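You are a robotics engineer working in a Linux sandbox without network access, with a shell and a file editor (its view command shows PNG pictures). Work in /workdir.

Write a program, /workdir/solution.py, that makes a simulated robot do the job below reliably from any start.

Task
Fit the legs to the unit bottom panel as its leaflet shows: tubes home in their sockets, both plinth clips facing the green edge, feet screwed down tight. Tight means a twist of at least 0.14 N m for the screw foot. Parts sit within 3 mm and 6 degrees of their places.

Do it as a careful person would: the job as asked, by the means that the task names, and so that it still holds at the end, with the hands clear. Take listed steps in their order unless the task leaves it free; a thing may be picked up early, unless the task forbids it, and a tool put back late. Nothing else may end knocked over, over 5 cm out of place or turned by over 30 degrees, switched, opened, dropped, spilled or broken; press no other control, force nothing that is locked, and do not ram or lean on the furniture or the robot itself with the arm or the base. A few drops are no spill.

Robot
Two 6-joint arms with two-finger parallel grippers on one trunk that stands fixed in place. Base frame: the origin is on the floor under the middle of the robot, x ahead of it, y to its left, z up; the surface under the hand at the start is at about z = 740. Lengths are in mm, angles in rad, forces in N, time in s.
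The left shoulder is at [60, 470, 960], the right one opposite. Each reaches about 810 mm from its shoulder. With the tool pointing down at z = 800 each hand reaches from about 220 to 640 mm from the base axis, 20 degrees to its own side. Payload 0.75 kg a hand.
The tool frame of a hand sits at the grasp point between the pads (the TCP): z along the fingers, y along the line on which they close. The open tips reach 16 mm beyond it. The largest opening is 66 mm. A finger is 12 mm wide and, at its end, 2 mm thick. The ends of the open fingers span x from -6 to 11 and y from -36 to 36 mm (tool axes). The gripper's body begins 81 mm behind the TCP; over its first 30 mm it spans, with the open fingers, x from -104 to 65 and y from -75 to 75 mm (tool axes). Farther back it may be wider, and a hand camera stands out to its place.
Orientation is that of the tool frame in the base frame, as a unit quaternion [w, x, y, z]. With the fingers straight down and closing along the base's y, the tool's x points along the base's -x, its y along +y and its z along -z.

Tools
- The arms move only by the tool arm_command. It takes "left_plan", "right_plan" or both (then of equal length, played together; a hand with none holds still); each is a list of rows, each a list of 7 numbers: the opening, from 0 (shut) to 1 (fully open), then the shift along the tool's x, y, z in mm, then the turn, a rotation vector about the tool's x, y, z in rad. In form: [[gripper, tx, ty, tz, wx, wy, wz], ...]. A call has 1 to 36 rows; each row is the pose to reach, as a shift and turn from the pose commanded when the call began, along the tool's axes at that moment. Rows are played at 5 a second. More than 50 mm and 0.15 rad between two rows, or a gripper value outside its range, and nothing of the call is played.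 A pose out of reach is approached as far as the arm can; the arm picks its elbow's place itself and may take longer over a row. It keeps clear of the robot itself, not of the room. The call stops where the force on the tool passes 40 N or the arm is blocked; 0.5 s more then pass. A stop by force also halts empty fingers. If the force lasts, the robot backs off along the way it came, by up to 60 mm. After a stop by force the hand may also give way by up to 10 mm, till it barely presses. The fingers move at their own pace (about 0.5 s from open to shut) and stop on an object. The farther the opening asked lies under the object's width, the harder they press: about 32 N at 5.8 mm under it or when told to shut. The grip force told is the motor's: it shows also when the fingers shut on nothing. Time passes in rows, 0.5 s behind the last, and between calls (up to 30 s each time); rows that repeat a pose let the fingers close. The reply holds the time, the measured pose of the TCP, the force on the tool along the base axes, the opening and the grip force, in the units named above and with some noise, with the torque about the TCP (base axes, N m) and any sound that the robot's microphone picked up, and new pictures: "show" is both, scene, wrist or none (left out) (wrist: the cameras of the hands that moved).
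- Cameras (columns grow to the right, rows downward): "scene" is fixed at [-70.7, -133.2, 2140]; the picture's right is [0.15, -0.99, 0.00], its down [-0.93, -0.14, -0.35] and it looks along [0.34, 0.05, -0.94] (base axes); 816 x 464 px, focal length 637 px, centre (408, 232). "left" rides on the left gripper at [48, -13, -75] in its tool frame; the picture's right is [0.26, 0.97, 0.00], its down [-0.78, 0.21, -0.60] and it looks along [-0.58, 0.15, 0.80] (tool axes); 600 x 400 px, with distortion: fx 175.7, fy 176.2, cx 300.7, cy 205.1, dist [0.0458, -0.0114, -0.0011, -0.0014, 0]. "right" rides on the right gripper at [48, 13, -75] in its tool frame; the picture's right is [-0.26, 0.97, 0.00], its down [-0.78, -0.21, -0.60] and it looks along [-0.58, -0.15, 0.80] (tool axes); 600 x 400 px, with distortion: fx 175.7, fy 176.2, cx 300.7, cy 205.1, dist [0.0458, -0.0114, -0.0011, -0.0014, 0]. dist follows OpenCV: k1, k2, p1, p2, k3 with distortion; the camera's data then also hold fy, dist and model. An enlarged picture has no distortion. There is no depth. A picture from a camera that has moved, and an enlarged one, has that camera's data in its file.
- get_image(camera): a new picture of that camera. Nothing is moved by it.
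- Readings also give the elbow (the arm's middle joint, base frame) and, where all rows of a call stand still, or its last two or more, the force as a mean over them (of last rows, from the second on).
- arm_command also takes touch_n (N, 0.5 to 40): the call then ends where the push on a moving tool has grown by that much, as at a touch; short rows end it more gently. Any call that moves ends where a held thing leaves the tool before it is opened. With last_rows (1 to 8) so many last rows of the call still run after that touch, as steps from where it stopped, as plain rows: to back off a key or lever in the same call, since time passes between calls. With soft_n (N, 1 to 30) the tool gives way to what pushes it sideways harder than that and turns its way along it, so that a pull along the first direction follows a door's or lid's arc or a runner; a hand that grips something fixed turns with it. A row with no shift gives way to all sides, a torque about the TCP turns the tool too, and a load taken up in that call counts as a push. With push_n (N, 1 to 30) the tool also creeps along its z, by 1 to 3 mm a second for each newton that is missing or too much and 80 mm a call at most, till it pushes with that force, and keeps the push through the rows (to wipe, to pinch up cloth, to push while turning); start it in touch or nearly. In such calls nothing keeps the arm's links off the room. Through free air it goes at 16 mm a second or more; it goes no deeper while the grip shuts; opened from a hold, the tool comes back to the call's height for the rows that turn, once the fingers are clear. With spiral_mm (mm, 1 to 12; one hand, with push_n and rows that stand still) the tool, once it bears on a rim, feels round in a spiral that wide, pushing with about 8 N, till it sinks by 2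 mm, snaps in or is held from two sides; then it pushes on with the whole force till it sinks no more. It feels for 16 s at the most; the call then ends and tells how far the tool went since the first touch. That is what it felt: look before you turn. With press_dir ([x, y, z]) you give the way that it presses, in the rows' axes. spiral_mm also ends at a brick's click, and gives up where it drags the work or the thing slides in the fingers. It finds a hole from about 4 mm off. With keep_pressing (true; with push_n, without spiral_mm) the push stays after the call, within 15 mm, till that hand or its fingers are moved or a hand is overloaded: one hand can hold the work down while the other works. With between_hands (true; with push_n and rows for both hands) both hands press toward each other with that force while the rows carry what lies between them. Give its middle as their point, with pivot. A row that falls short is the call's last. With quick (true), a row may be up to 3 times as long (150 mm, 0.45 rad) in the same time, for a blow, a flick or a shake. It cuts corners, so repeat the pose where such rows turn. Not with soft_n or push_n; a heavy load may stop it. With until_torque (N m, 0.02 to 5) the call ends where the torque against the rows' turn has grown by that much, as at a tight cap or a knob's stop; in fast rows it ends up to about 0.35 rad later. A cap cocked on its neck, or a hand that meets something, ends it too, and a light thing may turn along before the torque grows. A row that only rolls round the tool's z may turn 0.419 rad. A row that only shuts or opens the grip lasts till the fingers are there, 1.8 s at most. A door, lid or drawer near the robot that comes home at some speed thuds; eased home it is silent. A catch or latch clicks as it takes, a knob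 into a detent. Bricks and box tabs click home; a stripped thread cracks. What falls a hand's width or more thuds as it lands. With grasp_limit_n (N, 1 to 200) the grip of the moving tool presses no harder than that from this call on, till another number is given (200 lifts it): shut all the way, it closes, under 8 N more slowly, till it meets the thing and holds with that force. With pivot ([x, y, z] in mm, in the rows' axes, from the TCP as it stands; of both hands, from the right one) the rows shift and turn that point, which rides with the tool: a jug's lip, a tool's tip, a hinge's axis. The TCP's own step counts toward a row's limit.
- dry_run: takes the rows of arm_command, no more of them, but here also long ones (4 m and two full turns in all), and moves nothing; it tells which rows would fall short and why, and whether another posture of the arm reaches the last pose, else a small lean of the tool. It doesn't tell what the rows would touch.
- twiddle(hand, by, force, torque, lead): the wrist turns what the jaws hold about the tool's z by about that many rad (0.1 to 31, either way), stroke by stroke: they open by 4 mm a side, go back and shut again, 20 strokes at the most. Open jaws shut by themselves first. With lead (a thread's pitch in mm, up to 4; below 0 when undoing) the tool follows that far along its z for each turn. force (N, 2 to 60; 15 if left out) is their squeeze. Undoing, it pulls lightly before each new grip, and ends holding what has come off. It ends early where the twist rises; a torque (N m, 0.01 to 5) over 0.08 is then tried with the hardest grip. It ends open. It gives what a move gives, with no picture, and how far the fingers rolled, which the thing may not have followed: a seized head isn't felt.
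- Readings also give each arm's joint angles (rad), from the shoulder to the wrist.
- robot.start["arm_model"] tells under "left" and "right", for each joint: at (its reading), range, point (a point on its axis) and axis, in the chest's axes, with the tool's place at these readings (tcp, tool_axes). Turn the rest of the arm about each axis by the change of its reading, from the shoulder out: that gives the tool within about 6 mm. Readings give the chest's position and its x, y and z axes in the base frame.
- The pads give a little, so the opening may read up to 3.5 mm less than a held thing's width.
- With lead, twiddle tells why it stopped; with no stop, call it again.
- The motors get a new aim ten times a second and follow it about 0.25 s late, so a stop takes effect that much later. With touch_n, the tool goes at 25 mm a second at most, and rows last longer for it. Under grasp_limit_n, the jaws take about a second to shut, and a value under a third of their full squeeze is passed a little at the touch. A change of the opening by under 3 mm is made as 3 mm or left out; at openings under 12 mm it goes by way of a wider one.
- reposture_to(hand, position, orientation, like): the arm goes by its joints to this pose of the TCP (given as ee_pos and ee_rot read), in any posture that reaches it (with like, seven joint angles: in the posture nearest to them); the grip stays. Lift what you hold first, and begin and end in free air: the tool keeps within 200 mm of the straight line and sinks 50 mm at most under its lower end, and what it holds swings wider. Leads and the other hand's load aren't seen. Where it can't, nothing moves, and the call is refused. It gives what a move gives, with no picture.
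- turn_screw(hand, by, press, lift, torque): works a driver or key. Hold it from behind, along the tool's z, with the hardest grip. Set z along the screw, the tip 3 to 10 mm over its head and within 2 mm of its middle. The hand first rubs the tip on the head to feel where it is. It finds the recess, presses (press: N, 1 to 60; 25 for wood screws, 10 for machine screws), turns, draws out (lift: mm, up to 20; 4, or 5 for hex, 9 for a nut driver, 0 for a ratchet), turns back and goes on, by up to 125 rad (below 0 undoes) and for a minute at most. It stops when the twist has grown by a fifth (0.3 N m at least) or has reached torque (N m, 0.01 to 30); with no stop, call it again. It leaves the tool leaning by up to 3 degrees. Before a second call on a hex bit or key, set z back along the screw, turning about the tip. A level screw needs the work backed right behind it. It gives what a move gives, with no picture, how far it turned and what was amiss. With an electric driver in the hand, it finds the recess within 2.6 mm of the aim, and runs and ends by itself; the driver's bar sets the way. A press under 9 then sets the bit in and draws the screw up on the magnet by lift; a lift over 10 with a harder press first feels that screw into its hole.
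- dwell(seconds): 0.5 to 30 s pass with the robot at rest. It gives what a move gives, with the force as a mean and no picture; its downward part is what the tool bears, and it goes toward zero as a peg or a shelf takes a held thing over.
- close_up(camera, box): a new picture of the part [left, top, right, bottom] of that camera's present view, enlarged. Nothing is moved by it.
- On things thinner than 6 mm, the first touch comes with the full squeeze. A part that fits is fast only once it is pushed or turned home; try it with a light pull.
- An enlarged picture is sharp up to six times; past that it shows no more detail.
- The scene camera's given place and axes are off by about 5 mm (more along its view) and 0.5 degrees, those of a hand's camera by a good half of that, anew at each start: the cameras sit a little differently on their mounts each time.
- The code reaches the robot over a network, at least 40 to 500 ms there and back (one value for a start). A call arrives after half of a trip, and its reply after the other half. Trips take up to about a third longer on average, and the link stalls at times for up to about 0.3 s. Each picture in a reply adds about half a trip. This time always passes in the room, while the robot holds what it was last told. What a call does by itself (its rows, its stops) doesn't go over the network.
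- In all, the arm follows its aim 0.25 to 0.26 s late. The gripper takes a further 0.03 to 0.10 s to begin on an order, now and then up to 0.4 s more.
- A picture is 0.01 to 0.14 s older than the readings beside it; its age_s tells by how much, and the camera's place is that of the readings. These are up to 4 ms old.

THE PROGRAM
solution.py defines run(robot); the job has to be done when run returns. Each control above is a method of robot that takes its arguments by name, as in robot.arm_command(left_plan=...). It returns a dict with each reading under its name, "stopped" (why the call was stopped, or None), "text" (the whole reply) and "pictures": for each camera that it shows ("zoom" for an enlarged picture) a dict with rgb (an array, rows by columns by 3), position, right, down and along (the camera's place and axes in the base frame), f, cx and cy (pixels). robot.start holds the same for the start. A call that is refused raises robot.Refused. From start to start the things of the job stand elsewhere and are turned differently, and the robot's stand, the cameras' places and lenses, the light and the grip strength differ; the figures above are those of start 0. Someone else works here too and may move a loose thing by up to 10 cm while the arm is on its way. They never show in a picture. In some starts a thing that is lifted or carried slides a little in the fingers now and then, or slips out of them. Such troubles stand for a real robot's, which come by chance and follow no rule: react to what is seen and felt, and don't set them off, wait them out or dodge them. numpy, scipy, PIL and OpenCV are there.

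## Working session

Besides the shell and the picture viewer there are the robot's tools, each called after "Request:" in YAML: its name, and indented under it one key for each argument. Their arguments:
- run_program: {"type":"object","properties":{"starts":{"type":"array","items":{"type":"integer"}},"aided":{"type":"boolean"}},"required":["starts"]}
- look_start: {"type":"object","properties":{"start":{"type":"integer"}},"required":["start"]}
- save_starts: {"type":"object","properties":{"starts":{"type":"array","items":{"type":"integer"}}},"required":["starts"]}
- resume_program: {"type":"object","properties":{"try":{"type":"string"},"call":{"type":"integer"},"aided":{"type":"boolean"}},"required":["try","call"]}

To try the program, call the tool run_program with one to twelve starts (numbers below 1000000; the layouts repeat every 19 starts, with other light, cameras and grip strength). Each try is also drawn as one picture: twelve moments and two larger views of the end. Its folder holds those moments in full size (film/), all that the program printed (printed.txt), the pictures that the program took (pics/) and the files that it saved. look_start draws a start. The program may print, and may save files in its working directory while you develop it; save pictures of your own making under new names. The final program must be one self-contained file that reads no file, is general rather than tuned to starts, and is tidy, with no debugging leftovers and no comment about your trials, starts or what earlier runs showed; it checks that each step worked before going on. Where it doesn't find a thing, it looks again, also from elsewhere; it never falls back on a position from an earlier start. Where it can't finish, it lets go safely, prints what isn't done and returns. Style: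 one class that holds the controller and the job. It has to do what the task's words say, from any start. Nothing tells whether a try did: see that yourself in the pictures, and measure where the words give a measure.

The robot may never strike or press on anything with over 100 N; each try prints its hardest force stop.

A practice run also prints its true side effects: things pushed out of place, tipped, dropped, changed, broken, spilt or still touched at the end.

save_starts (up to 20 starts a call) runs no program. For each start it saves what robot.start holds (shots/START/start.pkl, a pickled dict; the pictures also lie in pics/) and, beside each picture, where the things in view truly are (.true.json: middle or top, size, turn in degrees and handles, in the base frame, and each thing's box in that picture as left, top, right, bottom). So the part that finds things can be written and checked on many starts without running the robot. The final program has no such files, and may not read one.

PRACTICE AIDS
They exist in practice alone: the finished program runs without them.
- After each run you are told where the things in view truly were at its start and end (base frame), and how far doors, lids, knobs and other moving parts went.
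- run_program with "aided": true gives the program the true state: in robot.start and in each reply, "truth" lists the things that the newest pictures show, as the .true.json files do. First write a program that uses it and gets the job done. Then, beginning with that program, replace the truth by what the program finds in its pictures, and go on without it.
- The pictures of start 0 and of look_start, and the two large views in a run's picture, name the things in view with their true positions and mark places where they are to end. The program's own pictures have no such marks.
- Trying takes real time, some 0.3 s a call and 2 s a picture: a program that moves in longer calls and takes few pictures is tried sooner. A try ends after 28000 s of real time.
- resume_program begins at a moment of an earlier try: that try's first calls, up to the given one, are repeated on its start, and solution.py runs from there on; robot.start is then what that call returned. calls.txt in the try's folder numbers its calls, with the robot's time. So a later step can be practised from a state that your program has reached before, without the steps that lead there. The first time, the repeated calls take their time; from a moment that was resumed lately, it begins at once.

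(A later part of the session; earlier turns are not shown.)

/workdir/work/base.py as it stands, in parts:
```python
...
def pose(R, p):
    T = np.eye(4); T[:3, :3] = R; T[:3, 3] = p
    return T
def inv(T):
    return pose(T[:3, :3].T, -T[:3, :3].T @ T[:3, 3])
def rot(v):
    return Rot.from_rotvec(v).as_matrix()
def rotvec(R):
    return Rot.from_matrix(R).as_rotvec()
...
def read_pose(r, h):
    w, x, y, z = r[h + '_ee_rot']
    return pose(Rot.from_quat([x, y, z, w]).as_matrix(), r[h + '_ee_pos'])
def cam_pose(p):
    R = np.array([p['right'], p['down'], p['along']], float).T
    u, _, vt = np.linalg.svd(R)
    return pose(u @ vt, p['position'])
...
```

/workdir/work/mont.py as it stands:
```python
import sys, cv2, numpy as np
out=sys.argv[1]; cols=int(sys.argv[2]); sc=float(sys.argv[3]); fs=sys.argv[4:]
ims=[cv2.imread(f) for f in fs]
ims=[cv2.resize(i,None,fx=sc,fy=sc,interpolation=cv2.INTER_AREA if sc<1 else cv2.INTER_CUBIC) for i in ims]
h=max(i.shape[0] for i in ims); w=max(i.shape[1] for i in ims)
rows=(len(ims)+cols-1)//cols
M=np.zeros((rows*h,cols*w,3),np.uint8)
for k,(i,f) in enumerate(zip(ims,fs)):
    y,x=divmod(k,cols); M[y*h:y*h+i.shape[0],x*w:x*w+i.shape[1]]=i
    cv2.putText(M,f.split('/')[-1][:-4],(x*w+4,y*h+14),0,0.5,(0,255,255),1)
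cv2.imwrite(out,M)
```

Request:
run_program:
  starts: [0,2,6]
  aided: true

```text
start 0: the program ran to its end; ended at 69 s after 25 calls; force stops 0; side effects: none; picture: runs/004_start0/film.png
truly, at the start (base frame, mm): unit bottom panel middle [425.0, -23.0, 773.0], turned -90.0 degrees; leg tube middle [542.0, 307.0, 797.0], turned 64.0 degrees; leg tube middle [405.0, 202.0, 797.0], turned -90.0 degrees; leg tube middle [409.0, 335.0, 797.0], turned -166.0 degrees; leg tube middle [515.0, 364.0, 797.0], turned 95.0 degrees; plinth clip middle [330.0, 310.0, 765.0], turned -143.0 degrees; plinth clip middle [332.0, 218.0, 765.0], turned -155.0 degrees; screw foot middle [285.0, -290.0, 771.0], turned 4.0 degrees; screw foot middle [415.0, -410.0, 771.0], turned -111.0 degrees; screw foot middle [512.0, -260.0, 771.0], turned 7.0 degrees; screw foot middle [504.0, -403.0, 771.0], turned 79.0 degrees; unit legs kit board middle [415.0, -23.0, 758.0], turned -90.0 degrees; unit legs leaflet middle [682.0, 87.0, 873.0], turned -90.0 degrees
truly, at the end (base frame, mm): unit bottom panel middle [425.0, -23.0, 773.0], turned -90.0 degrees; leg tube middle [542.0, 307.0, 797.0], turned 64.0 degrees; leg tube middle [405.0, 202.0, 797.0], turned -90.0 degrees; leg tube middle [409.0, 335.0, 797.0], turned -166.0 degrees; leg tube middle [515.0, 364.0, 797.0], turned 95.0 degrees; plinth clip middle [330.0, 310.0, 765.0], turned -143.0 degrees; plinth clip middle [332.0, 218.0, 765.0], turned -155.0 degrees; screw foot middle [285.0, -290.0, 771.0], turned 4.0 degrees; screw foot middle [415.0, -410.0, 771.0], turned -111.0 degrees; screw foot middle [512.0, -260.0, 771.0], turned 7.0 degrees; screw foot middle [504.0, -403.0, 771.0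], turned 79.0 degrees; brown mailer right inner wall middle [403.0, 709.0, 741.0], turned to 0.0 degrees (shut 90.0, open 0.0); wax tin middle [530.0, 635.0, 749.0], turned -90.0 degrees; brown mailer right front ear middle [317.0, 785.0, 741.0], turned to -0.0 degrees (shut 90.0, open 0.0); brown mailer right outer wall middle [403.0, 776.0, 741.0], turned to -0.0 degrees (shut 90.0, open 0.0)
truly, parts that move: brown mailer right inner wall turns from 90 (shut) to 0 (open) degrees: 0 at the start, 0 to 0 on the way, 0 at the end; brown mailer right wall top turns from 90 (shut) to 0 (open) degrees: 0 at the start, 0 to 0 on the way, 0 at the end; brown mailer right front ear turns from 90 (shut) to 0 (open) degrees: -0 at the start, -0 to -0 on the way, -0 at the end; brown mailer right outer wall turns from 90 (shut) to 0 (open) degrees: -0 at the start, -0 to -0 on the way, -0 at the end
 [-1.  -2.7 -3. ] [ 0.52  0.34 -0.05] F [4.4, -5.0, 0.3] [0.07, -0.03, 0.07] None 3.0 31.3
left err [1.3 2.8 0. ] [ 0.35 -0.08  0.03] F [-1.8, 5.9, 0.4] [0.05, 0.09, -0.07] None 4.4 34.0
left err [-3.9 -2.9 -5. ] [-1.03  0.69  0.11] F [-1.4, -0.2, -2.2] [-0.05, 0.01, 0.07] None 4.5 38.1
right err [-0.4 -2.2  0.7] [-0.09  0.21 -0.59] F [-4.9, -5.2, -1.9] [0.06, 0.0, -0.07] None 5.6 41.5
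right err [3.1 1.1 5.7] [ 0.73 -0.73 -0.4 ] F [-0.1, 1.3, 2.2] [-0.09, 0.03, -0.03] None 3.8 43.9
right err [ 1.7 -1.4  1.9] [ 0.   -0.23 -0.23] F [-1.4, -1.5, 0.2] [0.12, -0.01, 0.03] None 5.4 47.8
right err [ 1.1  0.2 -6.3] [-0.47  0.51 -0.29] F [4.5, 6.4, -0.2] [-0.11, 0.02, -0.06] None 4.2 50.4
right err [-2.   0.9  1.7] [ 0.2  -0.08 -0.1 ] F [-3.7, -2.6, 1.3] [0.0, -0.01, -0.05] None 4.0 52.6
right err [ 0.  -3.4  0.7] [-0.3  0.2 -0.1] F [-2.0, -7.4, -0.1] [0.03, 0.02, 0.1] None 4.9 55.9
right err [-2.5 -1.7  0.2] [-0.3   0.14 -0.03] F [-5.0, -5.3, 1.4] [-0.12, 0.04, -0.07] None 3.8 58.1
right err [-1.8  2.6 -6.9] [-0.52  0.84  0.25] F [-0.2, 0.0, -3.5] [0.1, -0.07, -0.06] None 4.2 60.7
right err [ 0.2  2.4 -2.7] [-0.29  0.22 -0.36] F [4.7, 5.0, 0.5] [-0.08, 0.05, -0.04] None 2.8 62.4
right err [ 0.7 -2.7  0.5] [-0.34 -0.08 -0.14] F [-1.9, -4.7, 1.1] [-0.08, 0.06, 0.02] None 4.3 65.1
right err [-3.8  2.1 -3.9] [1.03 0.92 0.  ] F [-1.0, 0.6, -2.2] [-0.05, -0.04, -0.07] None 4.1 68.9
time_s: 68.9
left_ee_pos: [297.6, 478.2, 1017.3]
left_ee_rot: [-0.002, -0.001, 1.0, -0.008]
left_force: [0.1, -1.4, -0.4]
left_mean force: [0.39, -0.26, -0.15]
left_wrist_torque: [0.01, -0.02, 0.06]
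left_opening: 66.0
left_finger_force: 0.0
left_joint angles: [-0.047, -0.387, 0.0, 2.103, 0.016, 1.431, -0.049]
left_elbow: [2.1, 467.2, 1259.8]
right_ee_pos: [296.2, -477.9, 1016.1]
right_ee_rot: [-0.008, 0.0, 1.0, 0.009]
right_force: [-1.0, 0.6, -2.2]
right_mean force: [-0.32, 0.52, -2.9]
right_wrist_torque: [-0.05, -0.04, -0.07]
right_opening: 66.0
right_finger_force: 0.0
right_joint angles: [-0.047, -0.384, 0.0, 2.103, 0.017, 1.438, -0.051]
right_elbow: [3.1, -466.9, 1260.0]
right joints allow a turn about the tool's z of: [2.967, -2.967]
chest position: [-0.0, -0.1, 960.0]
chest axes: [[1.0, 0.0, 0.0], [0.0, 1.0, 0.0], [0.0, 0.0, 1.0]]
left hand would fall short: row 1 (row 1: the arm can't take that pose from this posture; short by 535.0 mm and 0.0 rad; no clear posture reaches the last pose from here) dict_keys(['stopped', 'text', 'left hand would fall short', 'truth', 'pictures', 'wall'])

start 2: the program ran to its end; ended at 76 s after 25 calls; force stops 0; side effects: none; picture: runs/004_start2/film.png
truly, at the start (base frame, mm): unit bottom panel middle [423.0, 142.0, 773.0], turned -90.0 degrees; leg tube middle [357.0, 519.0, 797.0], turned -168.0 degrees; leg tube middle [402.0, 366.0, 797.0], turned -90.0 degrees; leg tube middle [540.0, 460.0, 797.0], turned -37.0 degrees; leg tube middle [487.0, 367.0, 797.0], turned -90.0 degrees; plinth clip middle [519.0, 537.0, 765.0], turned 42.0 degrees; plinth clip middle [324.0, 451.0, 765.0], turned -171.0 degrees; screw foot middle [389.0, -269.0, 771.0], turned 9.0 degrees; screw foot middle [309.0, -129.0, 772.0], turned -63.0 degrees; screw foot middle [507.0, -175.0, 771.0], turned 112.0 degrees; screw foot middle [310.0, -257.0, 771.0], turned 103.0 degrees; unit legs kit board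 middle [414.0, 142.0, 758.0], turned -90.0 degrees; unit legs leaflet middle [702.0, 185.0, 873.0], turned -96.0 degrees
truly, at the end (base frame, mm): unit bottom panel middle [423.0, 142.0, 773.0], turned -90.0 degrees; leg tube middle [357.0, 519.0, 797.0], turned -168.0 degrees; leg tube middle [402.0, 366.0, 797.0], turned -90.0 degrees; leg tube middle [540.0, 460.0, 797.0], turned -37.0 degrees; leg tube middle [487.0, 367.0, 797.0], turned -90.0 degrees; plinth clip middle [519.0, 537.0, 765.0], turned 42.0 degrees; plinth clip middle [324.0, 451.0, 765.0], turned -171.0 degrees; screw foot middle [389.0, -269.0, 771.0], turned 9.0 degrees; screw foot middle [309.0, -129.0, 772.0], turned -63.0 degrees; screw foot middle [507.0, -175.0, 771.0], turned 112.0 degrees; screw foot middle [310.0, -257.0, 771.0], turned 103.0 degrees
1   0.2 ] F [5.0, -3.0, 1.3] [0.06, 0.03, 0.06] None 3.4 33.5
left err [1.8 2.3 1. ] [ 0.27 -0.53  0.04] F [0.8, 1.1, 1.0] [0.05, 0.08, -0.04] None 4.4 36.4
left err [-2.3 -2.1 -5. ] [-0.34  0.46  0.  ] F [-0.4, -0.9, -3.9] [0.01, -0.08, 0.07] None 3.6 39.7
right err [ -2.9 -19.8   6.6] [ 0.36  0.03 -1.93] F [-2.7, -3.1, 0.5] [0.03, 0.03, -0.06] None 7.0 44.2
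right err [ -2.7 -19.7  -6.6] [-0.73  0.41 -2.27] F [5.9, 8.3, 0.5] [0.04, 0.08, -0.07] None 4.1 47.0
right err [ -0.9 -18.    2.6] [ 0.34 -0.11 -1.49] F [0.9, 1.2, 0.8] [-0.02, -0.03, 0.11] None 5.9 51.1
right err [ -1.1 -19.6  -8.4] [-0.95  0.32 -2.15] F [5.3, 10.2, -0.4] [-0.06, 0.13, -0.09] None 4.5 54.0
right err [ -3.4 -18.5  -6. ] [-0.73  0.32 -1.95] F [6.5, 8.2, -0.6] [-0.09, 0.05, -0.02] None 4.3 56.6
right err [ -0.2 -20.4   4.8] [-0.06 -0.22 -1.71] F [-1.7, -5.2, 0.7] [-0.08, -0.02, 0.0] None 4.9 60.1
right err [ -1.4 -19.2   4.6] [ 0.08  0.   -1.62] F [-3.7, -8.8, 0.9] [-0.1, 0.05, -0.1] None 4.3 62.6
right err [-0.9 -7.4 -0.7] [ 3.13 -2.24 -2.63] F [-2.9, -2.7, -0.4] [-0.01, -0.05, -0.08] None 3.8 65.2
right err [ -1.3  -5.2 -12.6] [ 2.14 -1.86 -2.43] F [4.7, 7.5, -0.3] [-0.11, 0.01, -0.05] None 3.6 67.2
right err [ 9.  -3.4 -0.1] [ 2.68 -2.32 -2.13] F [-3.4, -9.5, 0.1] [0.06, 0.02, 0.06] None 4.1 70.2
right err [-25.   -5.3 -35.6] [ 4.13 -1.6  -2.52] F [-1.2, 0.1, -1.7] [-0.09, -0.09, -0.05] None 5.9 75.3
time_s: 75.3
left_ee_pos: [299.5, 479.1, 1018.6]
left_ee_rot: [0.002, -0.001, 1.0, -0.004]
left_force: [0.7, 0.3, -0.6]
left_mean force: [0.5, -0.43, -0.1]
left_wrist_torque: [-0.02, 0.0, 0.04]
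left_opening: 66.0
left_finger_force: 0.0
left_joint angles: [-0.044, -0.387, 0.0, 2.098, 0.007, 1.428, -0.042]
left_elbow: [2.1, 468.0, 1259.9]
right_ee_pos: [275.0, -485.3, 984.4]
right_ee_rot: [0.014, 0.022, 0.999, 0.036]
right_force: [-1.2, 0.1, -1.7]
right_mean force: [-1.14, 0.43, -2.72]
right_wrist_torque: [-0.09, -0.09, -0.05]
right_opening: 66.0
right_finger_force: 0.2
right_joint angles: [-0.141, -0.461, 0.0, 2.272, 0.079, 1.312, -0.117]
right_elbow: [-18.9, -459.1, 1254.9]
right joints allow a turn about the tool's z of: [3.142, -2.793]
chest position: [0.2, -0.1, 960.0]
chest axes: [[1.0, 0.0, 0.0], [0.0, 1.0, 0.0], [0.0, 0.0, 1.0]]
left hand would fall short: row 1 (row 1: joint 2 at its end (1 is at the shoulder); short by 390.0 mm and 0.0 rad; no clear posture reaches the last pose from here) dict_keys(['stopped', 'text', 'left hand would fall short', 'truth', 'pictures', 'wall'])

start 6: the program ran to its end; ended at 68 s after 25 calls; force stops 0; side effects: none; picture: runs/004_start6/film.png
truly, at the start (base frame, mm): unit bottom panel middle [498.0, 26.0, 773.0], turned -90.0 degrees; leg tube middle [562.0, 250.0, 797.0], turned -117.0 degrees; leg tube middle [616.0, 332.0, 797.0], turned 82.0 degrees; leg tube middle [440.0, 407.0, 797.0], turned 162.0 degrees; leg tube middle [343.0, 404.0, 797.0], turned -102.0 degrees; plinth clip middle [354.0, 336.0, 765.0], turned -149.0 degrees; plinth clip middle [384.0, 246.0, 765.0], turned -90.0 degrees; screw foot middle [594.0, -269.0, 771.0], turned 121.0 degrees; screw foot middle [443.0, -378.0, 771.0], turned 5.0 degrees; screw foot middle [593.0, -183.0, 771.0], turned 90.0 degrees; screw foot middle [355.0, -345.0, 771.0], turned -12.0 degrees; unit legs kit board middle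 [489.0, 26.0, 758.0], turned -90.0 degrees
truly, at the end (base frame, mm): unit bottom panel middle [498.0, 26.0, 773.0], turned -90.0 degrees; leg tube middle [562.0, 250.0, 797.0], turned -117.0 degrees; leg tube middle [616.0, 332.0, 797.0], turned 82.0 degrees; leg tube middle [440.0, 407.0, 797.0], turned 162.0 degrees; leg tube middle [343.0, 404.0, 797.0], turned -102.0 degrees; plinth clip middle [354.0, 336.0, 765.0], turned -149.0 degrees; plinth clip middle [384.0, 246.0, 765.0], turned -90.0 degrees; screw foot middle [594.0, -269.0, 771.0], turned 121.0 degrees; screw foot middle [443.0, -378.0, 771.0], turned 5.0 degrees; screw foot middle [593.0, -183.0, 771.0], turned 90.0 degrees; screw foot middle [355.0, -345.0, 771.0], turned -12.0 degrees; brown mailer right inner wall middle [453.0, 759.0, 741.0], turned to 0.0 degrees (shut 90.0, open 0.0); wax tin middle [580.0, 685.0, 749.0], turned -90.0 degrees
truly, parts that move: brown mailer right inner wall turns from 90 (shut) to 0 (open) degrees: 0 at the start, 0 to 0 on the way, 0 at the end; brown mailer right wall top turns from 90 (shut) to 0 (open) degrees: 0 at the start, 0 to 0 on the way, 0 at the end
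eft err [ 0.5 -2.3 -4.7] [0.61 0.27 0.2 ] F [6.0, -3.8, -0.4] [0.09, 0.1, 0.04] None 2.8 30.2
left err [0.7 3.2 1.6] [ 0.11 -0.16 -0.1 ] F [-2.3, 4.4, 2.1] [0.05, 0.05, 0.0] None 4.3 32.7
left err [-1.2 -0.7 -4. ] [-0.8   0.46 -0.11] F [0.0, -1.7, -2.4] [0.08, -0.09, 0.06] None 4.3 36.5
right err [ 1.5 -1.1  1.5] [ 0.04  0.51 -0.59] F [-9.2, -7.9, -2.2] [0.05, -0.07, -0.07] None 6.3 40.5
right err [3.2 0.1 1.6] [ 0.41 -0.08 -0.49] F [2.9, 2.7, 1.4] [-0.04, 0.07, -0.02] None 3.8 42.8
right err [ 1.6 -1.2 -0.1] [-0.11  0.11 -0.23] F [-2.0, -3.0, 0.1] [-0.04, 0.1, 0.07] None 5.3 46.6
right err [  2.   -1.5 -10.3] [-0.8   0.77 -0.45] F [7.1, 7.5, -0.5] [-0.08, 0.0, -0.07] None 4.1 49.2
right err [-3.9  0.   0.3] [-0.1   0.32 -0.25] F [-7.3, -5.1, -0.8] [0.01, -0.03, -0.06] None 4.1 51.4
right err [ 0.4 -2.5  0.7] [-0.16  0.21 -0.18] F [-3.8, -7.7, 0.3] [0.07, 0.02, 0.07] None 4.7 54.5
right err [-3.  -0.1 -1.9] [-0.3   0.54 -0.09] F [-7.3, -7.3, 0.9] [-0.08, 0.05, -0.07] None 3.8 56.7
right err [-1.7  1.7 -2.7] [0.06 0.51 0.09] F [-3.1, -1.9, -1.7] [-0.01, 0.03, -0.05] None 3.9 59.3
right err [ 1.   1.7 -4.6] [-0.21  0.69 -0.2 ] F [6.4, 5.7, 0.1] [0.0, 0.06, -0.03] None 2.8 60.9
right err [ 1.2 -3.6  1.1] [-0.4   0.14  0.09] F [-4.1, -7.9, -1.2] [-0.05, 0.02, 0.1] None 4.2 63.5
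right err [-1.5  2.  -6.4] [1.15 0.92 0.23] F [0.2, 0.4, -3.3] [-0.06, -0.05, -0.05] None 4.4 67.7
time_s: 67.7
left_ee_pos: [299.6, 479.5, 1018.5]
left_ee_rot: [0.001, 0.001, 1.0, -0.007]
left_force: [-0.1, -0.8, 0.1]
left_mean force: [0.71, -0.44, -0.11]
left_wrist_torque: [0.01, 0.0, 0.03]
left_opening: 66.0
left_finger_force: 0.0
left_joint angles: [-0.052, -0.384, 0.0, 2.096, 0.014, 1.429, -0.056]
left_elbow: [3.0, 467.2, 1259.9]
right_ee_pos: [298.5, -478.0, 1013.6]
right_ee_rot: [-0.008, -0.002, 1.0, 0.01]
right_force: [0.2, 0.4, -3.3]
right_mean force: [-0.05, 0.41, -2.73]
right_wrist_torque: [-0.06, -0.05, -0.05]
right_opening: 66.0
right_finger_force: 0.1
right_joint angles: [-0.049, -0.375, 0.0, 2.105, 0.017, 1.429, -0.054]
right_elbow: [6.0, -467.0, 1260.9]
right joints allow a turn about the tool's z of: [2.967, -2.967]
chest position: [-0.0, 0.1, 959.9]
chest axes: [[1.0, 0.0, 0.0], [0.0, 1.0, 0.0], [0.0, 0.0, 1.0]]
left hand would fall short: row 1 (row 1: the arm can't take that pose from this posture; short by 529.0 mm and 0.0 rad; no clear posture reaches the last pose from here) dict_keys(['stopped', 'text', 'left hand would fall short', 'truth', 'pictures', 'wall'])
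```

```bash
cd /workdir; ls runs/004_start0; cat runs/004_start0/printed.txt; head -5 runs/004_start0/calls.txt | cut -c1-300
```

```text
calls.txt
film
film.png
log.pkl
pics
printed.txt
solution.py
right err [ 1.2  3.2 -0.2] [ 1.15 -0.11  0.11] F [4.3, 0.1, 1.8] [-0.05, -0.08, -0.04] None 3.4 3.2
left err [ 0.9 -4.4 -2.5] [-0.92  0.    0.23] F [4.4, -0.5, 2.6] [0.04, -0.01, 0.07] None 4.7 6.6
time_s: 6.6
left_ee_pos: [300.9, 475.6, 1017.5]
left_ee_rot: [0.0, -0.002, 1.0, -0.008]
left_force: [4.4, -0.5, 2.6]
left_mean force: [4.21, -0.15, 1.78]
left_wrist_torque: [0.04, -0.01, 0.07]
left_opening: 66.0
left_finger_force: 0.0
left_joint angles: [-0.035, -0.379, 0.0, 2.096, 0.016, 1.426, -0.035]
left_elbow: [4.0, 468.0, 1261.1]
right_ee_pos: [300.7, -476.8, 1019.4]
right_ee_rot: [0.0, -0.001, 1.0, 0.01]
right_force: [2.9, 1.4, 0.2]
right_mean force: [3.91, 0.53, 1.07]
right_wrist_torque: [-0.05, -0.06, -0.08]
right_opening: 66.0
right_finger_force: 0.1
right_joint angles: [-0.045, -0.38, 0.0, 2.091, 0.021, 1.433, -0.049]
right_elbow: [3.9, -467.1, 1261.0]
left joints allow a turn about the tool's z of: [2.967, -2.967]
chest position: [-0.0, -0.1, 960.0]
chest axes: [[1.0, 0.0, 0.0], [0.0, 1.0, 0.0], [0.0, 0.0, 1.0]]
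left err [ 1.3  3.3 -0.2] [-0.21  0.09  0.59] F [-5.4, 7.3, -1.9] [-0.07, 0.0, 0.1] None 5.2 10.4
left err [ 3.8 -1.   5.7] [-0.57 -0.4   0.89] F [0.4, -1.2, 1.3] [0.0, 0.04, 0.11] None 3.7 12.9
left err [1.9 1.8 1.2] [-0.23  0.   -0.11] F [-0.4, 0.6, 1.0] [0.08, 0.02, -0.12] None 5.2 16.7
left err [ 2.9  0.9 -7.1] [0.63 0.47 0.68] F [5.2, -6.4, -0.8] [0.1, 0.04, 0.07] None 4.1 19.3
left err [-1.2 -0.7  1. ] [ 0.04  0.11 -0.2 ] F [-1.4, 1.2, 1.3] [0.0, -0.09, 0.04] None 3.8 21.6
left err [1.2 2.5 0.7] [0.39 0.05 0.12] F [-3.2, 6.4, -0.9] [-0.02, 0.0, -0.08] None 5.0 24.8
left err [-2.   2.1 -0.9] [0.3  0.07 0.32] F [-3.1, 3.9, 1.5] [0.01, 0.09, 0.06] None 3.8 27.0
left err [-2.4 -0.5 -9.4] [ 0.79  0.81 -0.01] F [-0.6, -0.4, -3.3] [-0.09, -0.05, 0.06] None 3.9 29.7
left err [-1.  -2.7 -3. ] [ 0.52  0.34 -0.05] F [4.4, -5.0, 0.3] [0.07, -0.03, 0.07] None 3.0 31.3
left err [1.3 2.8 0. ] [ 0.35 -0.08  0.03] F [-1.8, 5.9, 0.4] [0.05, 0.09, -0.07] None 4.4 34.0
left err [-3.9 -2.9 -5. ] [-1.03  0.69  0.11] F [-1.4, -0.2, -2.2] [-0.05, 0.01, 0.07] None 4.5 38.1
right err [-0.4 -2.2  0.7] [-0.09  0.21 -0.59] F [-4.9, -5.2, -1.9] [0.06, 0.0, -0.07] None 5.6 41.5
right err [3.1 1.1 5.7] [ 0.73 -0.73 -0.4 ] F [-0.1, 1.3, 2.2] [-0.09, 0.03, -0.03] None 3.8 43.9
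right err [ 1.7 -1.4  1.9] [ 0.   -0.23 -0.23] F [-1.4, -1.5, 0.2] [0.12, -0.01, 0.03] None 5.4 47.8
right err [ 1.1  0.2 -6.3] [-0.47  0.51 -0.29] F [4.5, 6.4, -0.2] [-0.11, 0.02, -0.06] None 4.2 50.4
right err [-2.   0.9  1.7] [ 0.2  -0.08 -0.1 ] F [-3.7, -2.6, 1.3] [0.0, -0.01, -0.05] None 4.0 52.6
right err [ 0.  -3.4  0.7] [-0.3  0.2 -0.1] F [-2.0, -7.4, -0.1] [0.03, 0.02, 0.1] None 4.9 55.9
right err [-2.5 -1.7  0.2] [-0.3   0.14 -0.03] F [-5.0, -5.3, 1.4] [-0.12, 0.04, -0.07] None 3.8 58.1
right err [-1.8  2.6 -6.9] [-0.52  0.84  0.25] F [-0.2, 0.0, -3.5] [0.1, -0.07, -0.06] None 4.2 60.7
right err [ 0.2  2.4 -2.7] [-0.29  0.22 -0.36] F [4.7, 5.0, 0.5] [-0.08, 0.05, -0.04] None 2.8 62.4
right err [ 0.7 -2.7  0.5] [-0.34 -0.08 -0.14] F [-1.9, -4.7, 1.1] [-0.08, 0.06, 0.02] None 4.3 65.1
right err [-3.8  2.1 -3.9] [1.03 0.92 0.  ] F [-1.0, 0.6, -2.2] [-0.05, -0.04, -0.07] None 4.1 68.9
time_s: 68.9
left_ee_pos: [297.6, 478.2, 1017.3]
left_ee_rot: [-0.002, -0.001, 1.0, -0.008]
left_force: [0.1, -1.4, -0.4]
left_mean force: [0.39, -0.26, -0.15]
left_wrist_torque: [0.01, -0.02, 0.06]
left_opening: 66.0
left_finger_force: 0.0
left_joint angles: [-0.047, -0.387, 0.0, 2.103, 0.016, 1.431, -0.049]
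left_elbow: [2.1, 467.2, 1259.8]
right_ee_pos: [296.2, -477.9, 1016.1]
right_ee_rot: [-0.008, 0.0, 1.0, 0.009]
right_force: [-1.0, 0.6, -2.2]
right_mean force: [-0.32, 0.52, -2.9]
right_wrist_torque: [-0.05, -0.04, -0.07]
right_opening: 66.0
right_finger_force: 0.0
right_joint angles: [-0.047, -0.384, 0.0, 2.103, 0.017, 1.438, -0.051]
right_elbow: [3.1, -466.9, 1260.0]
right joints allow a turn about the tool's z of: [2.967, -2.967]
chest position: [-0.0, -0.1, 960.0]
chest axes: [[1.0, 0.0, 0.0], [0.0, 1.0, 0.0], [0.0, 0.0, 1.0]]
left hand would fall short: row 1 (row 1: the arm can't take that pose from this posture; short by 535.0 mm and 0.0 rad; no clear posture reaches the last pose from here) dict_keys(['stopped', 'text', 'left hand would fall short', 'truth', 'pictures', 'wall'])
1 3.2 s arm_command
2 6.6 s arm_command
3 10.4 s arm_command
4 12.9 s arm_command
5 16.7 s arm_command
```

```bash
cd /workdir; ls runs/004_start0/pics | grep png | tr '\n' ' '; python3 work/mont.py work/a.png 3 0.9 runs/004_start0/pics/00[3-9]*left.png runs/004_start0/pics/01[01]*left.png
```

```text
000_left.png 000_right.png 000_scene.png 002_scene.png 003_left.png 004_left.png 006_left.png 007_left.png 009_left.png 010_left.png 012_left.png 013_left.png 014_left.png 016_left.png 019_right.png 020_right.png 022_right.png 023_right.png 025_right.png 026_right.png 028_right.png 029_right.png 030_right.png 032_right.png 
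```

View /workdir/work/a.png

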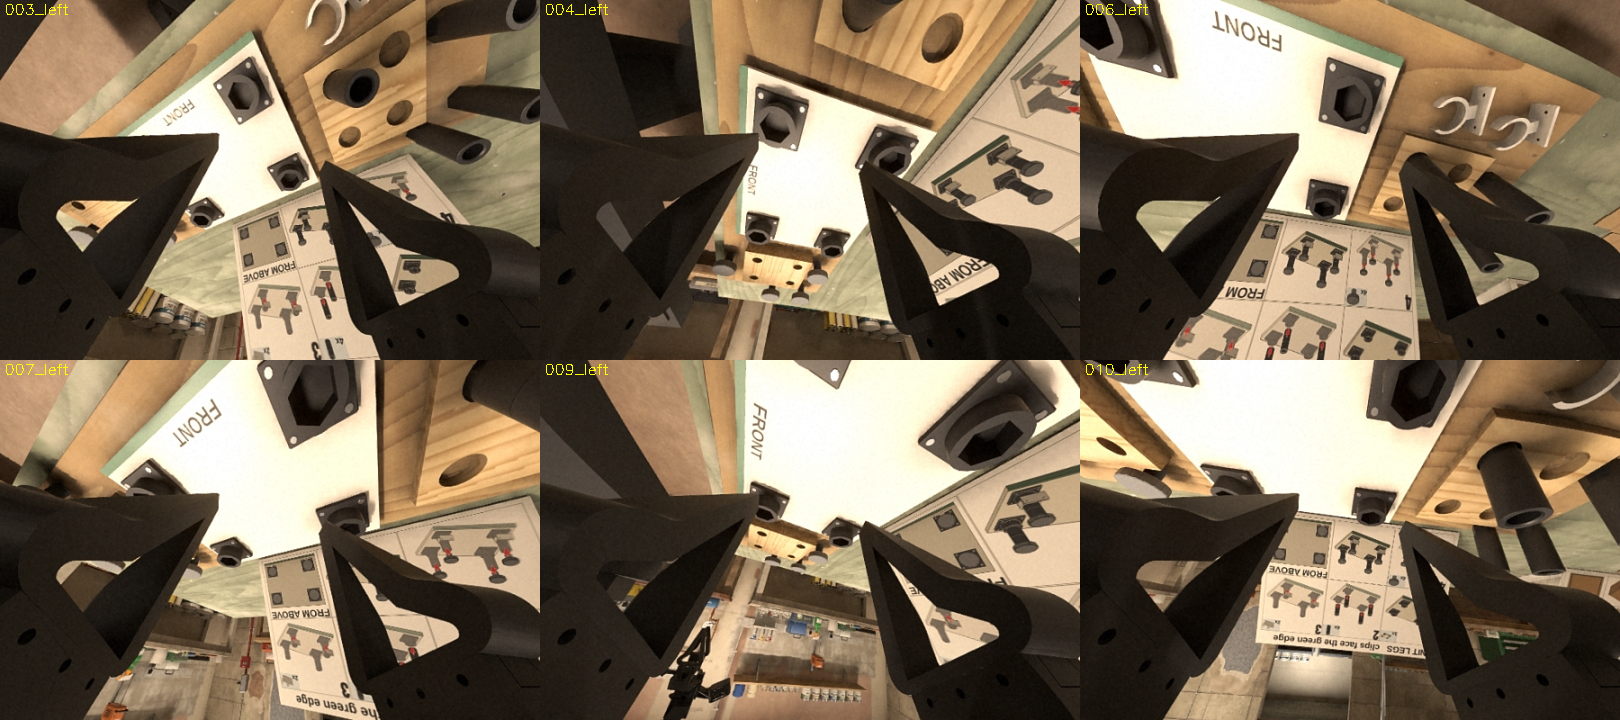

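```bash
cd /workdir; cat >> work/base.py <<'E'

class Chain:
    LIVE = [0, 1, 3, 4, 5, 6]
    def __init__(s, start, h):
        m = start['arm_model'][h]; L = s.LIVE
        s.q0 = np.array(m['at'])[L]; s.lim = np.array(m['range'])[L]
        s.pt = np.array(m['point'])[L] + start['chest position']; a = np.array(m['axis'])[L]
        s.ax = a / np.linalg.norm(a, axis=1)[:, None]
        u, _, vt = np.linalg.svd(np.array(m['tool_axes']).T)
        s.T0 = pose(u @ vt, np.array(m['tcp']) + start['chest position'])
    def fk(s, q, full=False):
        T = np.eye(4); P = []; A = []
        for i in range(6):
            P.append(T[:3, :3] @ s.pt[i] + T[:3, 3]); A.append(T[:3, :3] @ s.ax[i])
            R = rot(s.ax[i] * (q[i] - s.q0[i]))
            T = T @ pose(R, s.pt[i] - R @ s.pt[i])
        T = T @ s.T0
        if not full: return T
        P = np.array(P); A = np.array(A)
        return T, np.vstack([np.cross(A, T[:3, 3] - P).T, A.T]), P, A
    def ik(s, T, q):
        q = np.array(q, float); W = np.array([1, 1, 1, 200, 200, 200.])
        for _ in range(60):
            F, J, _, _ = s.fk(q, True)
            e = np.r_[T[:3, 3] - F[:3, 3], rotvec(T[:3, :3] @ F[:3, :3].T)] * W
            if np.linalg.norm(e) < 0.01: break
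            J = J * W[:, None]
            d = np.linalg.solve(J.T @ J + 4 * np.eye(6), J.T @ e)
            q = np.clip(q + d * min(1, 0.4 / np.abs(d).max()), s.lim[:, 0], s.lim[:, 1])
        return q, np.linalg.norm(e)
def joints(r, h):
    return np.array(r[h + '_joint angles'])[Chain.LIVE]
E
cat > work/a1.py <<'E'
import sys; sys.path.insert(0,'work')
from base import *
np.set_printoptions(precision=2,suppress=True,linewidth=200)
for run in ['004_start0','004_start6']:
    log=pickle.load(open(f'runs/{run}/log.pkl','rb')); st=log[0][2]
    for h in ['left','right']:
        ch=Chain(st,h); cmd=read_pose(st,h); qp=joints(st,h); qcp=qp
        print(run,h)
        for n,k,r in log[1:]:
            if n=='arm_command' and h+'_plan' in k:
                row=k[h+'_plan'][-1]; cmd=cmd@pose(rot(row[4:]),row[1:4])
                q=joints(r,h); F=ch.fk(q); M=read_pose(r,h)
                qc,e=ch.ik(cmd,q); qm,_=ch.ik(M,q)
                d=inv(cmd@inv(pose(rot(row[4:]),row[1:4]))); prev=inv(d)@pose(rot(np.array(row[4:])*0.9),np.array(row[1:4])*0.9)
                qb,_=ch.ik(prev,q)
                print(' fk',F[:3,3]-M[:3,3],'dq mrad',np.round(1000*(qm-qc)),'lastdir',np.round(1000*(qc-qb)),np.round(e,1))
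E
python3 work/a1.py
```

```text
004_start0 left
 fk [-0.03 -0.35 -0.2 ] dq mrad [ 5.  4.  5. 16. -9.  7.] lastdir [-140.  -13.    3.    1.    8. -140.] 0.0
 fk [ 0.23  0.12 -0.35] dq mrad [-8. -8. 13.  4. -7.  2.] lastdir [  41.  128. -186.   -0.   58.  -38.] 0.0
 fk [-0.39 -0.42 -0.09] dq mrad [ -5.  -3. -15.   1.   6.  10.] lastdir [  0.   6.  10.  -0. -17. -79.] 0.0
 fk [ 0.29 -0.    0.34] dq mrad [-6. -4.  3.  3. -2. -9.] lastdir [  6.   1.  -2.   0.   1. 163.] 0.0
 fk [ 0.29 -0.14  0.3 ] dq mrad [ -5.  19. -10.  -2.   5.   8.] lastdir [  2.  -8.  21.   3. -48. -77.] 0.0
 fk [ 0.67  0.08 -0.34] dq mrad [ 2. -1. -2. -1.  6.  1.] lastdir [ -16.    7.   -5.   56.   10. -113.] 0.0
 fk [-0.35 -0.15 -0.72] dq mrad [-4. -2.  1.  1.  7. -6.] lastdir [ 21.  25. -43. -30.  81. 137.] 0.0
 fk [-0.09 -0.47  0.63] dq mrad [  3.  -6.  11. -15.   2.  19.] lastdir [ -16.   16.  -21.   75.  -30. -130.] 0.0
 fk [ 0.04 -0.07 -0.19] dq mrad [ 4. 13. 13.  3. -6.  4.] lastdir [ -4.   1. -27.  -6. 113. -32.] 0.0
 fk [0.21 0.03 0.4 ] dq mrad [ 7. 14. -9. -2.  6.  7.] lastdir [ -7. -21.  47.   5. -43. -26.] 0.0
 fk [-0.17 -0.43  0.38] dq mrad [-4. -3.  5. -4.  3. -2.] lastdir [ 26.  34. -28. -24.  -9. 126.] 0.0
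 fk [-0.49  0.12 -0.14] dq mrad [-3. -3. 19. 18. -4. -4.] lastdir [-175.   -1.  -47.   -1.   65. -140.] 0.0
004_start0 right
 fk [-0.03  0.26 -0.11] dq mrad [-3.  3. -2. 20. -2. -8.] lastdir [-137.  -11.    7.    2.    2. -137.] 0.0
 fk [0.03 0.04 0.22] dq mrad [-3. -4.  4.  2.  4.  7.] lastdir [  41.  104. -137.   -0.   34.  -37.] 0.0
 fk [-0.07 -0.33 -0.36] dq mrad [-3. -9. -6. -0. -3.  4.] lastdir [  0.   7.  10.  -0. -17. -79.] 0.0
 fk [-0.08 -0.12  0.19] dq mrad [-3. -4. -1. -3.  2.  2.] lastdir [  6.   0.  -1.   0.   0. 163.] 0.0
 fk [ 0.06 -0.27 -0.16] dq mrad [-2. 17. -7.  2.  2.  2.] lastdir [  2.  -7.  19.   7. -47. -80.] 0.0
 fk [ 0.03 -0.02  0.51] dq mrad [ 5. -7.  5.  1. -4.  5.] lastdir [ -17.    8.   -7.   56.   16. -114.] 0.0
 fk [-0.27  0.49  0.49] dq mrad [-4. -7.  7.  4.  4. -7.] lastdir [ 24.  22. -36. -34.  79. 147.] 0.0
 fk [-0.2   0.18  0.08] dq mrad [ 3. -7.  9. -6.  5.  7.] lastdir [ -17.   17.  -21.   98.  -29. -155.] 0.0
 fk [-0.51  0.31 -0.19] dq mrad [ 5. 17. -0.  5.  0.  0.] lastdir [ -5.  -1. -25. -12. 112. -32.] 0.0
 fk [ 0.12  0.22 -0.37] dq mrad [ 5. 12. -6. -1.  0. 12.] lastdir [-10. -20.  43.   7. -40. -29.] 0.0
 fk [-0.04  0.34  0.64] dq mrad [-3. -4.  4. -5.  4.  2.] lastdir [ 29.  33. -22. -26. -15. 133.] 0.0
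 fk [0.29 0.06 0.4 ] dq mrad [-6.  0. 13. 17.  4. -9.] lastdir [-156.    1.  -48.   -1.   65. -121.] 0.0
004_start6 left
 fk [0.4  0.31 0.48] dq mrad [ 1.  5. -2.  6.  3.  7.] lastdir [-99. -26.  35.   1. -10. -99.] 0.0
 fk [ 0.13  0.71 -1.06] dq mrad [ 0. -2.  1. -4.  1.  9.] lastdir [  33.  134. -203.   -0.   69.  -45.] 0.0
 fk [-0.26 -0.06 -0.44] dq mrad [ 0. -3. -0. -2. -1.  3.] lastdir [  0.   5.  11.  -0. -17. -79.] 0.0
 fk [-0.6  -0.14 -0.6 ] dq mrad [ -6.   5. -10.  -1.   3. -12.] lastdir [  6.  -1.   1.   0.  -1. 163.] 0.0
 fk [-0.28 -0.35 -0.07] dq mrad [-1. 19. -7. -7.  4.  6.] lastdir [  1.  -9.  22.  15. -47. -87.] 0.0
 fk [ 0.    0.02 -0.59] dq mrad [  2.  -6.   6. -10.  -0.   5.] lastdir [-15.  11. -13.  44.  19. -98.] 0.0
 fk [-0.4  -0.04 -0.48] dq mrad [-5. -4.  8. -7.  3.  2.] lastdir [ 24.  19. -32. -55.  71. 163.] 0.0
 fk [-0.22 -0.04 -0.6 ] dq mrad [  3.  -4.   8. -13.   7.  14.] lastdir [ -14.   21.  -30.   94.  -12. -146.] 0.0
 fk [-0.01 -0.11  0.12] dq mrad [ 4. 15.  5.  1. -4. 11.] lastdir [ -4.   3. -31. -22. 112. -34.] 0.0
 fk [-0.37 -0.04 -0.11] dq mrad [ 7. 17. -8. -6.  1. 12.] lastdir [-11. -20.  46.   8. -42. -30.] 0.0
 fk [ 0.49 -0.29  0.82] dq mrad [-4. -9.  9. -3. -1. -5.] lastdir [ 29.  27. -16. -24. -18. 129.] 0.0
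 fk [ 0.11  0.6  -0.02] dq mrad [ -9.   4.  11.  14.  -6. -13.] lastdir [-151.  -24.  -28.   -2.   69. -116.] 0.0
004_start6 right
 fk [ 0.12 -0.28 -0.04] dq mrad [ -9.  12.  -3.  18.  -5. -13.] lastdir [-146.  -16.    3.    2.   12. -146.] 0.0
 fk [ 0.26 -0.54  0.48] dq mrad [ -6.  11. -24.   7.  20.   5.] lastdir [  34.  189. -314.   -0.  125.  -45.] 0.0
 fk [-0.06  0.06  0.11] dq mrad [ -5.   5. -15.   4.   4.   3.] lastdir [  0.   3.  14.  -0. -17. -79.] 0.0
 fk [-0.21 -0.25 -0.32] dq mrad [-4.  4. -7.  0.  6.  0.] lastdir [  5.   0.  -0.   0.   0. 162.] 0.0
 fk [-0.31  0.12 -0.26] dq mrad [ -4.  24. -11.  -0.   6.   4.] lastdir [  1. -11.  26.  10. -50. -82.] 0.0
 fk [-0.07  0.24 -0.9 ] dq mrad [ 5. -9. 13. -1. -3. 10.] lastdir [-14.  10. -11.  45.  14. -97.] 0.0
 fk [ 0.03 -0.14 -0.83] dq mrad [-4. -4.  4.  4.  4. -4.] lastdir [ 21.  24. -43. -46.  76. 148.] 0.0
 fk [-0.11  0.2   0.01] dq mrad [ 3. -1.  4.  0.  7.  6.] lastdir [ -14.   22.  -33.   74.  -14. -123.] 0.0
 fk [-0.15  0.26 -0.24] dq mrad [ 2.  4.  2.  7. -1.  1.] lastdir [ -4.   9. -43. -16. 119. -35.] 0.0
 fk [0.14 0.53 0.03] dq mrad [ -1.  18. -12.   5.   5.   1.] lastdir [ -8. -23.  53.   7. -46. -27.] 0.0
 fk [-0.47  0.24 -0.57] dq mrad [-6. -5.  4. -1.  7. -8.] lastdir [ 25.  30. -25. -22. -12. 123.] 0.0
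 fk [-0.24 -0.27 -0.02] dq mrad [ -8.   9.  14.  19.  -7. -15.] lastdir [-172.  -26.  -26.   -1.   69. -137.] 0.0
```

```bash
cd /workdir; cat > work/vis0.py <<'E'
import sys, json; sys.path.insert(0,'work')
from base import *
np.set_printoptions(precision=2,suppress=True,linewidth=200)
def load_pic(path):
    p=json.load(open(path[:-4]+'.json')); p['rgb']=cv2.imread(path)[:,:,::-1].copy(); return p
def project(p,Pc):
    z=np.maximum(Pc[...,2],1e-3); x=Pc[...,0]/z; y=Pc[...,1]/z
    if 'dist' in p:
        k1,k2,p1,p2,k3=p['dist']; r2=np.minimum(x*x+y*y,4.6); g=1+r2*(k1+r2*(k2+r2*k3))
        x,y=x*g+2*p1*x*y+p2*(r2+2*x*x), y*g+p1*(r2+2*y*y)+2*p2*x*y
    return np.stack([p['f']*x+p['cx'],p.get('fy',p['f'])*y+p['cy']],-1)
def toworld(p,uv,z,T=None):
    T=cam_pose(p) if T is None else T
    d=T[:3,:3]@np.array([(uv[0]-p['cx'])/p['f'],(uv[1]-p['cy'])/p['f'],1]); return T[:3,3]+d*(z-T[2,3])/d[2]
E
cat > work/a2.py <<'E'
from vis0 import *
p=load_pic('runs/003_start2/pics/005_zoom.png')
o=928
print('hex',[toworld(p,(u,v-o),797).round(1) for u,v in [(401,1035),(469,1052),(469,1102),(401,1133),(332,1112),(331,1058)]])
print('collar',[toworld(p,(u,v-o),797).round(1) for u,v in [(297,1085),(504,1080),(400,1021),(402,1149)]])
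for z in (773,775): print('base',z,[toworld(p,(u,v-o),z).round(1) for u,v in [(219,1200),(458,1281),(585,1130)]])
print('base bottom',[toworld(p,(u,v-o),767).round(1) for u,v in [(219,1226),(458,1304),(585,1150)]])
print('screws',[toworld(p,(u,v-o),775).round(1) for u,v in [(256,1188),(445,1252),(546,1128)]])
print('corner',[toworld(p,(u,v-o),767).round(1) for u,v in [(474,1365),(507,1376),(0,1202)]])
p=load_pic('runs/003_start2/pics/003_zoom.png'); o=464
print('clip plate top',[toworld(p,(u,v-o),781).round(1) for u,v in [(222,692),(229,686),(474,762),(480,755)]], toworld(p,(486,877-o),749), toworld(p,(238,812-o),749))
for z in (769,771,773,775): print('ring',z,[toworld(p,(u,v-o),z).round(1) for u,v in [(319,655),(341,658),(546,645),(528,648),(405,568),(533,601),(395,594),(523,622),(425,716)]])
p=load_pic('runs/003_start2/pics/004_zoom.png'); 
print('tube',[toworld(p,(u-816,v-o),845).round(1) for u,v in [(1110,598),(1250,583),(1127,597),(1233,586),(1136,599),(1225,589)]])
print('hex',[toworld(p,(u-816,v-o),749).round(1) for u,v in [(1167,855),(1204,890),(1270,876),(1298,826)]])
E
cd /workdir; PYTHONPATH=work python3 work/a2.py | sed 's/array//g'
```

```text
Traceback (most recent call last):
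  File "/workdir/work/a2.py", line 1, in <module>
    from vis0 import *
  File "/workdir/work/vis0.py", line 2, in <module>
    from base import *
  File "/workdir/work/base.py", line 1, in <module>
    import numpy as np, cv2, pickle, time
ModuleNotFoundError: No module named 'cv2'
```

```bash
cd /workdir; echo $PYTHONPATH; python3 work/a2.py | sed 's/array//g'
```

```text
hex [([359.2, 228.8, 797. ]), ([342.7, 227. , 797. ]), ([334. , 242.7, 797. ]), ([341.8, 259.1, 797. ]), ([358.8, 259.8, 797. ]), ([368.8, 243.4, 797. ])]
collar [([370.5, 255.2, 797. ]), ([331. , 232.2, 797. ]), ([361.9, 224.4, 797. ]), ([338.9, 263.8, 797. ])]
base 773 [([381., 273., 773.]), ([320.8, 272. , 773. ]), ([320.8, 213. , 773. ])]
base 775 [([379.6, 275. , 775. ]), ([319.7, 274. , 775. ]), ([319.6, 215.2, 775. ])]
base bottom [([380.3, 274.7, 767. ]), ([320.6, 272.6, 767. ]), ([320.8, 212.8, 767. ])]
screws [([374.6, 267.6, 775. ]), ([326.9, 266.9, 775. ]), ([327.7, 218.7, 775. ])]
corner [([308. , 288.2, 767. ]), ([300.1, 288. , 767. ]), ([428. , 290.7, 767. ])]
clip plate top [([346.6, 476.6, 781. ]), ([346.3, 474.8, 781. ]), ([296.6, 468.6, 781. ]), ([296.6, 466.8, 781. ])] [296.84 468.44 749.  ] [346.35 477.57 749.  ]
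ring 769 [([343.4, 452.5, 769. ]), ([339.3, 451.2, 769. ]), ([306.9, 430.3, 769. ]), ([309.5, 432.5, 769. ]), ([341.6, 426.5, 769. ]), ([315.2, 422.1, 769. ]), ([339.5, 433. , 769. ]), ([313.9, 427.5, 769. ]), ([317.3, 455.5, 769. ])]
ring 771 [([342.2, 453.9, 771. ]), ([338.1, 452.6, 771. ]), ([305.8, 431.7, 771. ]), ([308.4, 434. , 771. ]), ([340.4, 428. , 771. ]), ([314. , 423.6, 771. ]), ([338.3, 434.5, 771. ]), ([312.8, 428.9, 771. ]), ([316.2, 456.9, 771. ])]
ring 773 [([341. , 455.3, 773. ]), ([336.9, 454. , 773. ]), ([304.7, 433.2, 773. ]), ([307.3, 435.4, 773. ]), ([339.2, 429.5, 773. ]), ([312.9, 425.1, 773. ]), ([337.1, 435.9, 773. ]), ([311.7, 430.4, 773. ]), ([315. , 458.3, 773. ])]
ring 775 [([339.7, 456.7, 775. ]), ([335.7, 455.4, 775. ]), ([303.6, 434.7, 775. ]), ([306.2, 436.9, 775. ]), ([338., 431., 775.]), ([311.8, 426.6, 775. ]), ([335.9, 437.4, 775. ]), ([310.6, 431.9, 775. ]), ([313.9, 459.7, 775. ])]
tube [([370.7, 528.1, 845. ]), ([344. , 508.4, 845. ]), ([367.3, 525.9, 845. ]), ([347. , 511.1, 845. ]), ([364.9, 525.4, 845. ]), ([348.1, 512.8, 845. ])]
hex [([370.7, 528. , 749. ]), ([355.3, 532.2, 749. ]), ([343.1, 520.8, 749. ]), ([346.5, 504.6, 749. ])]
```

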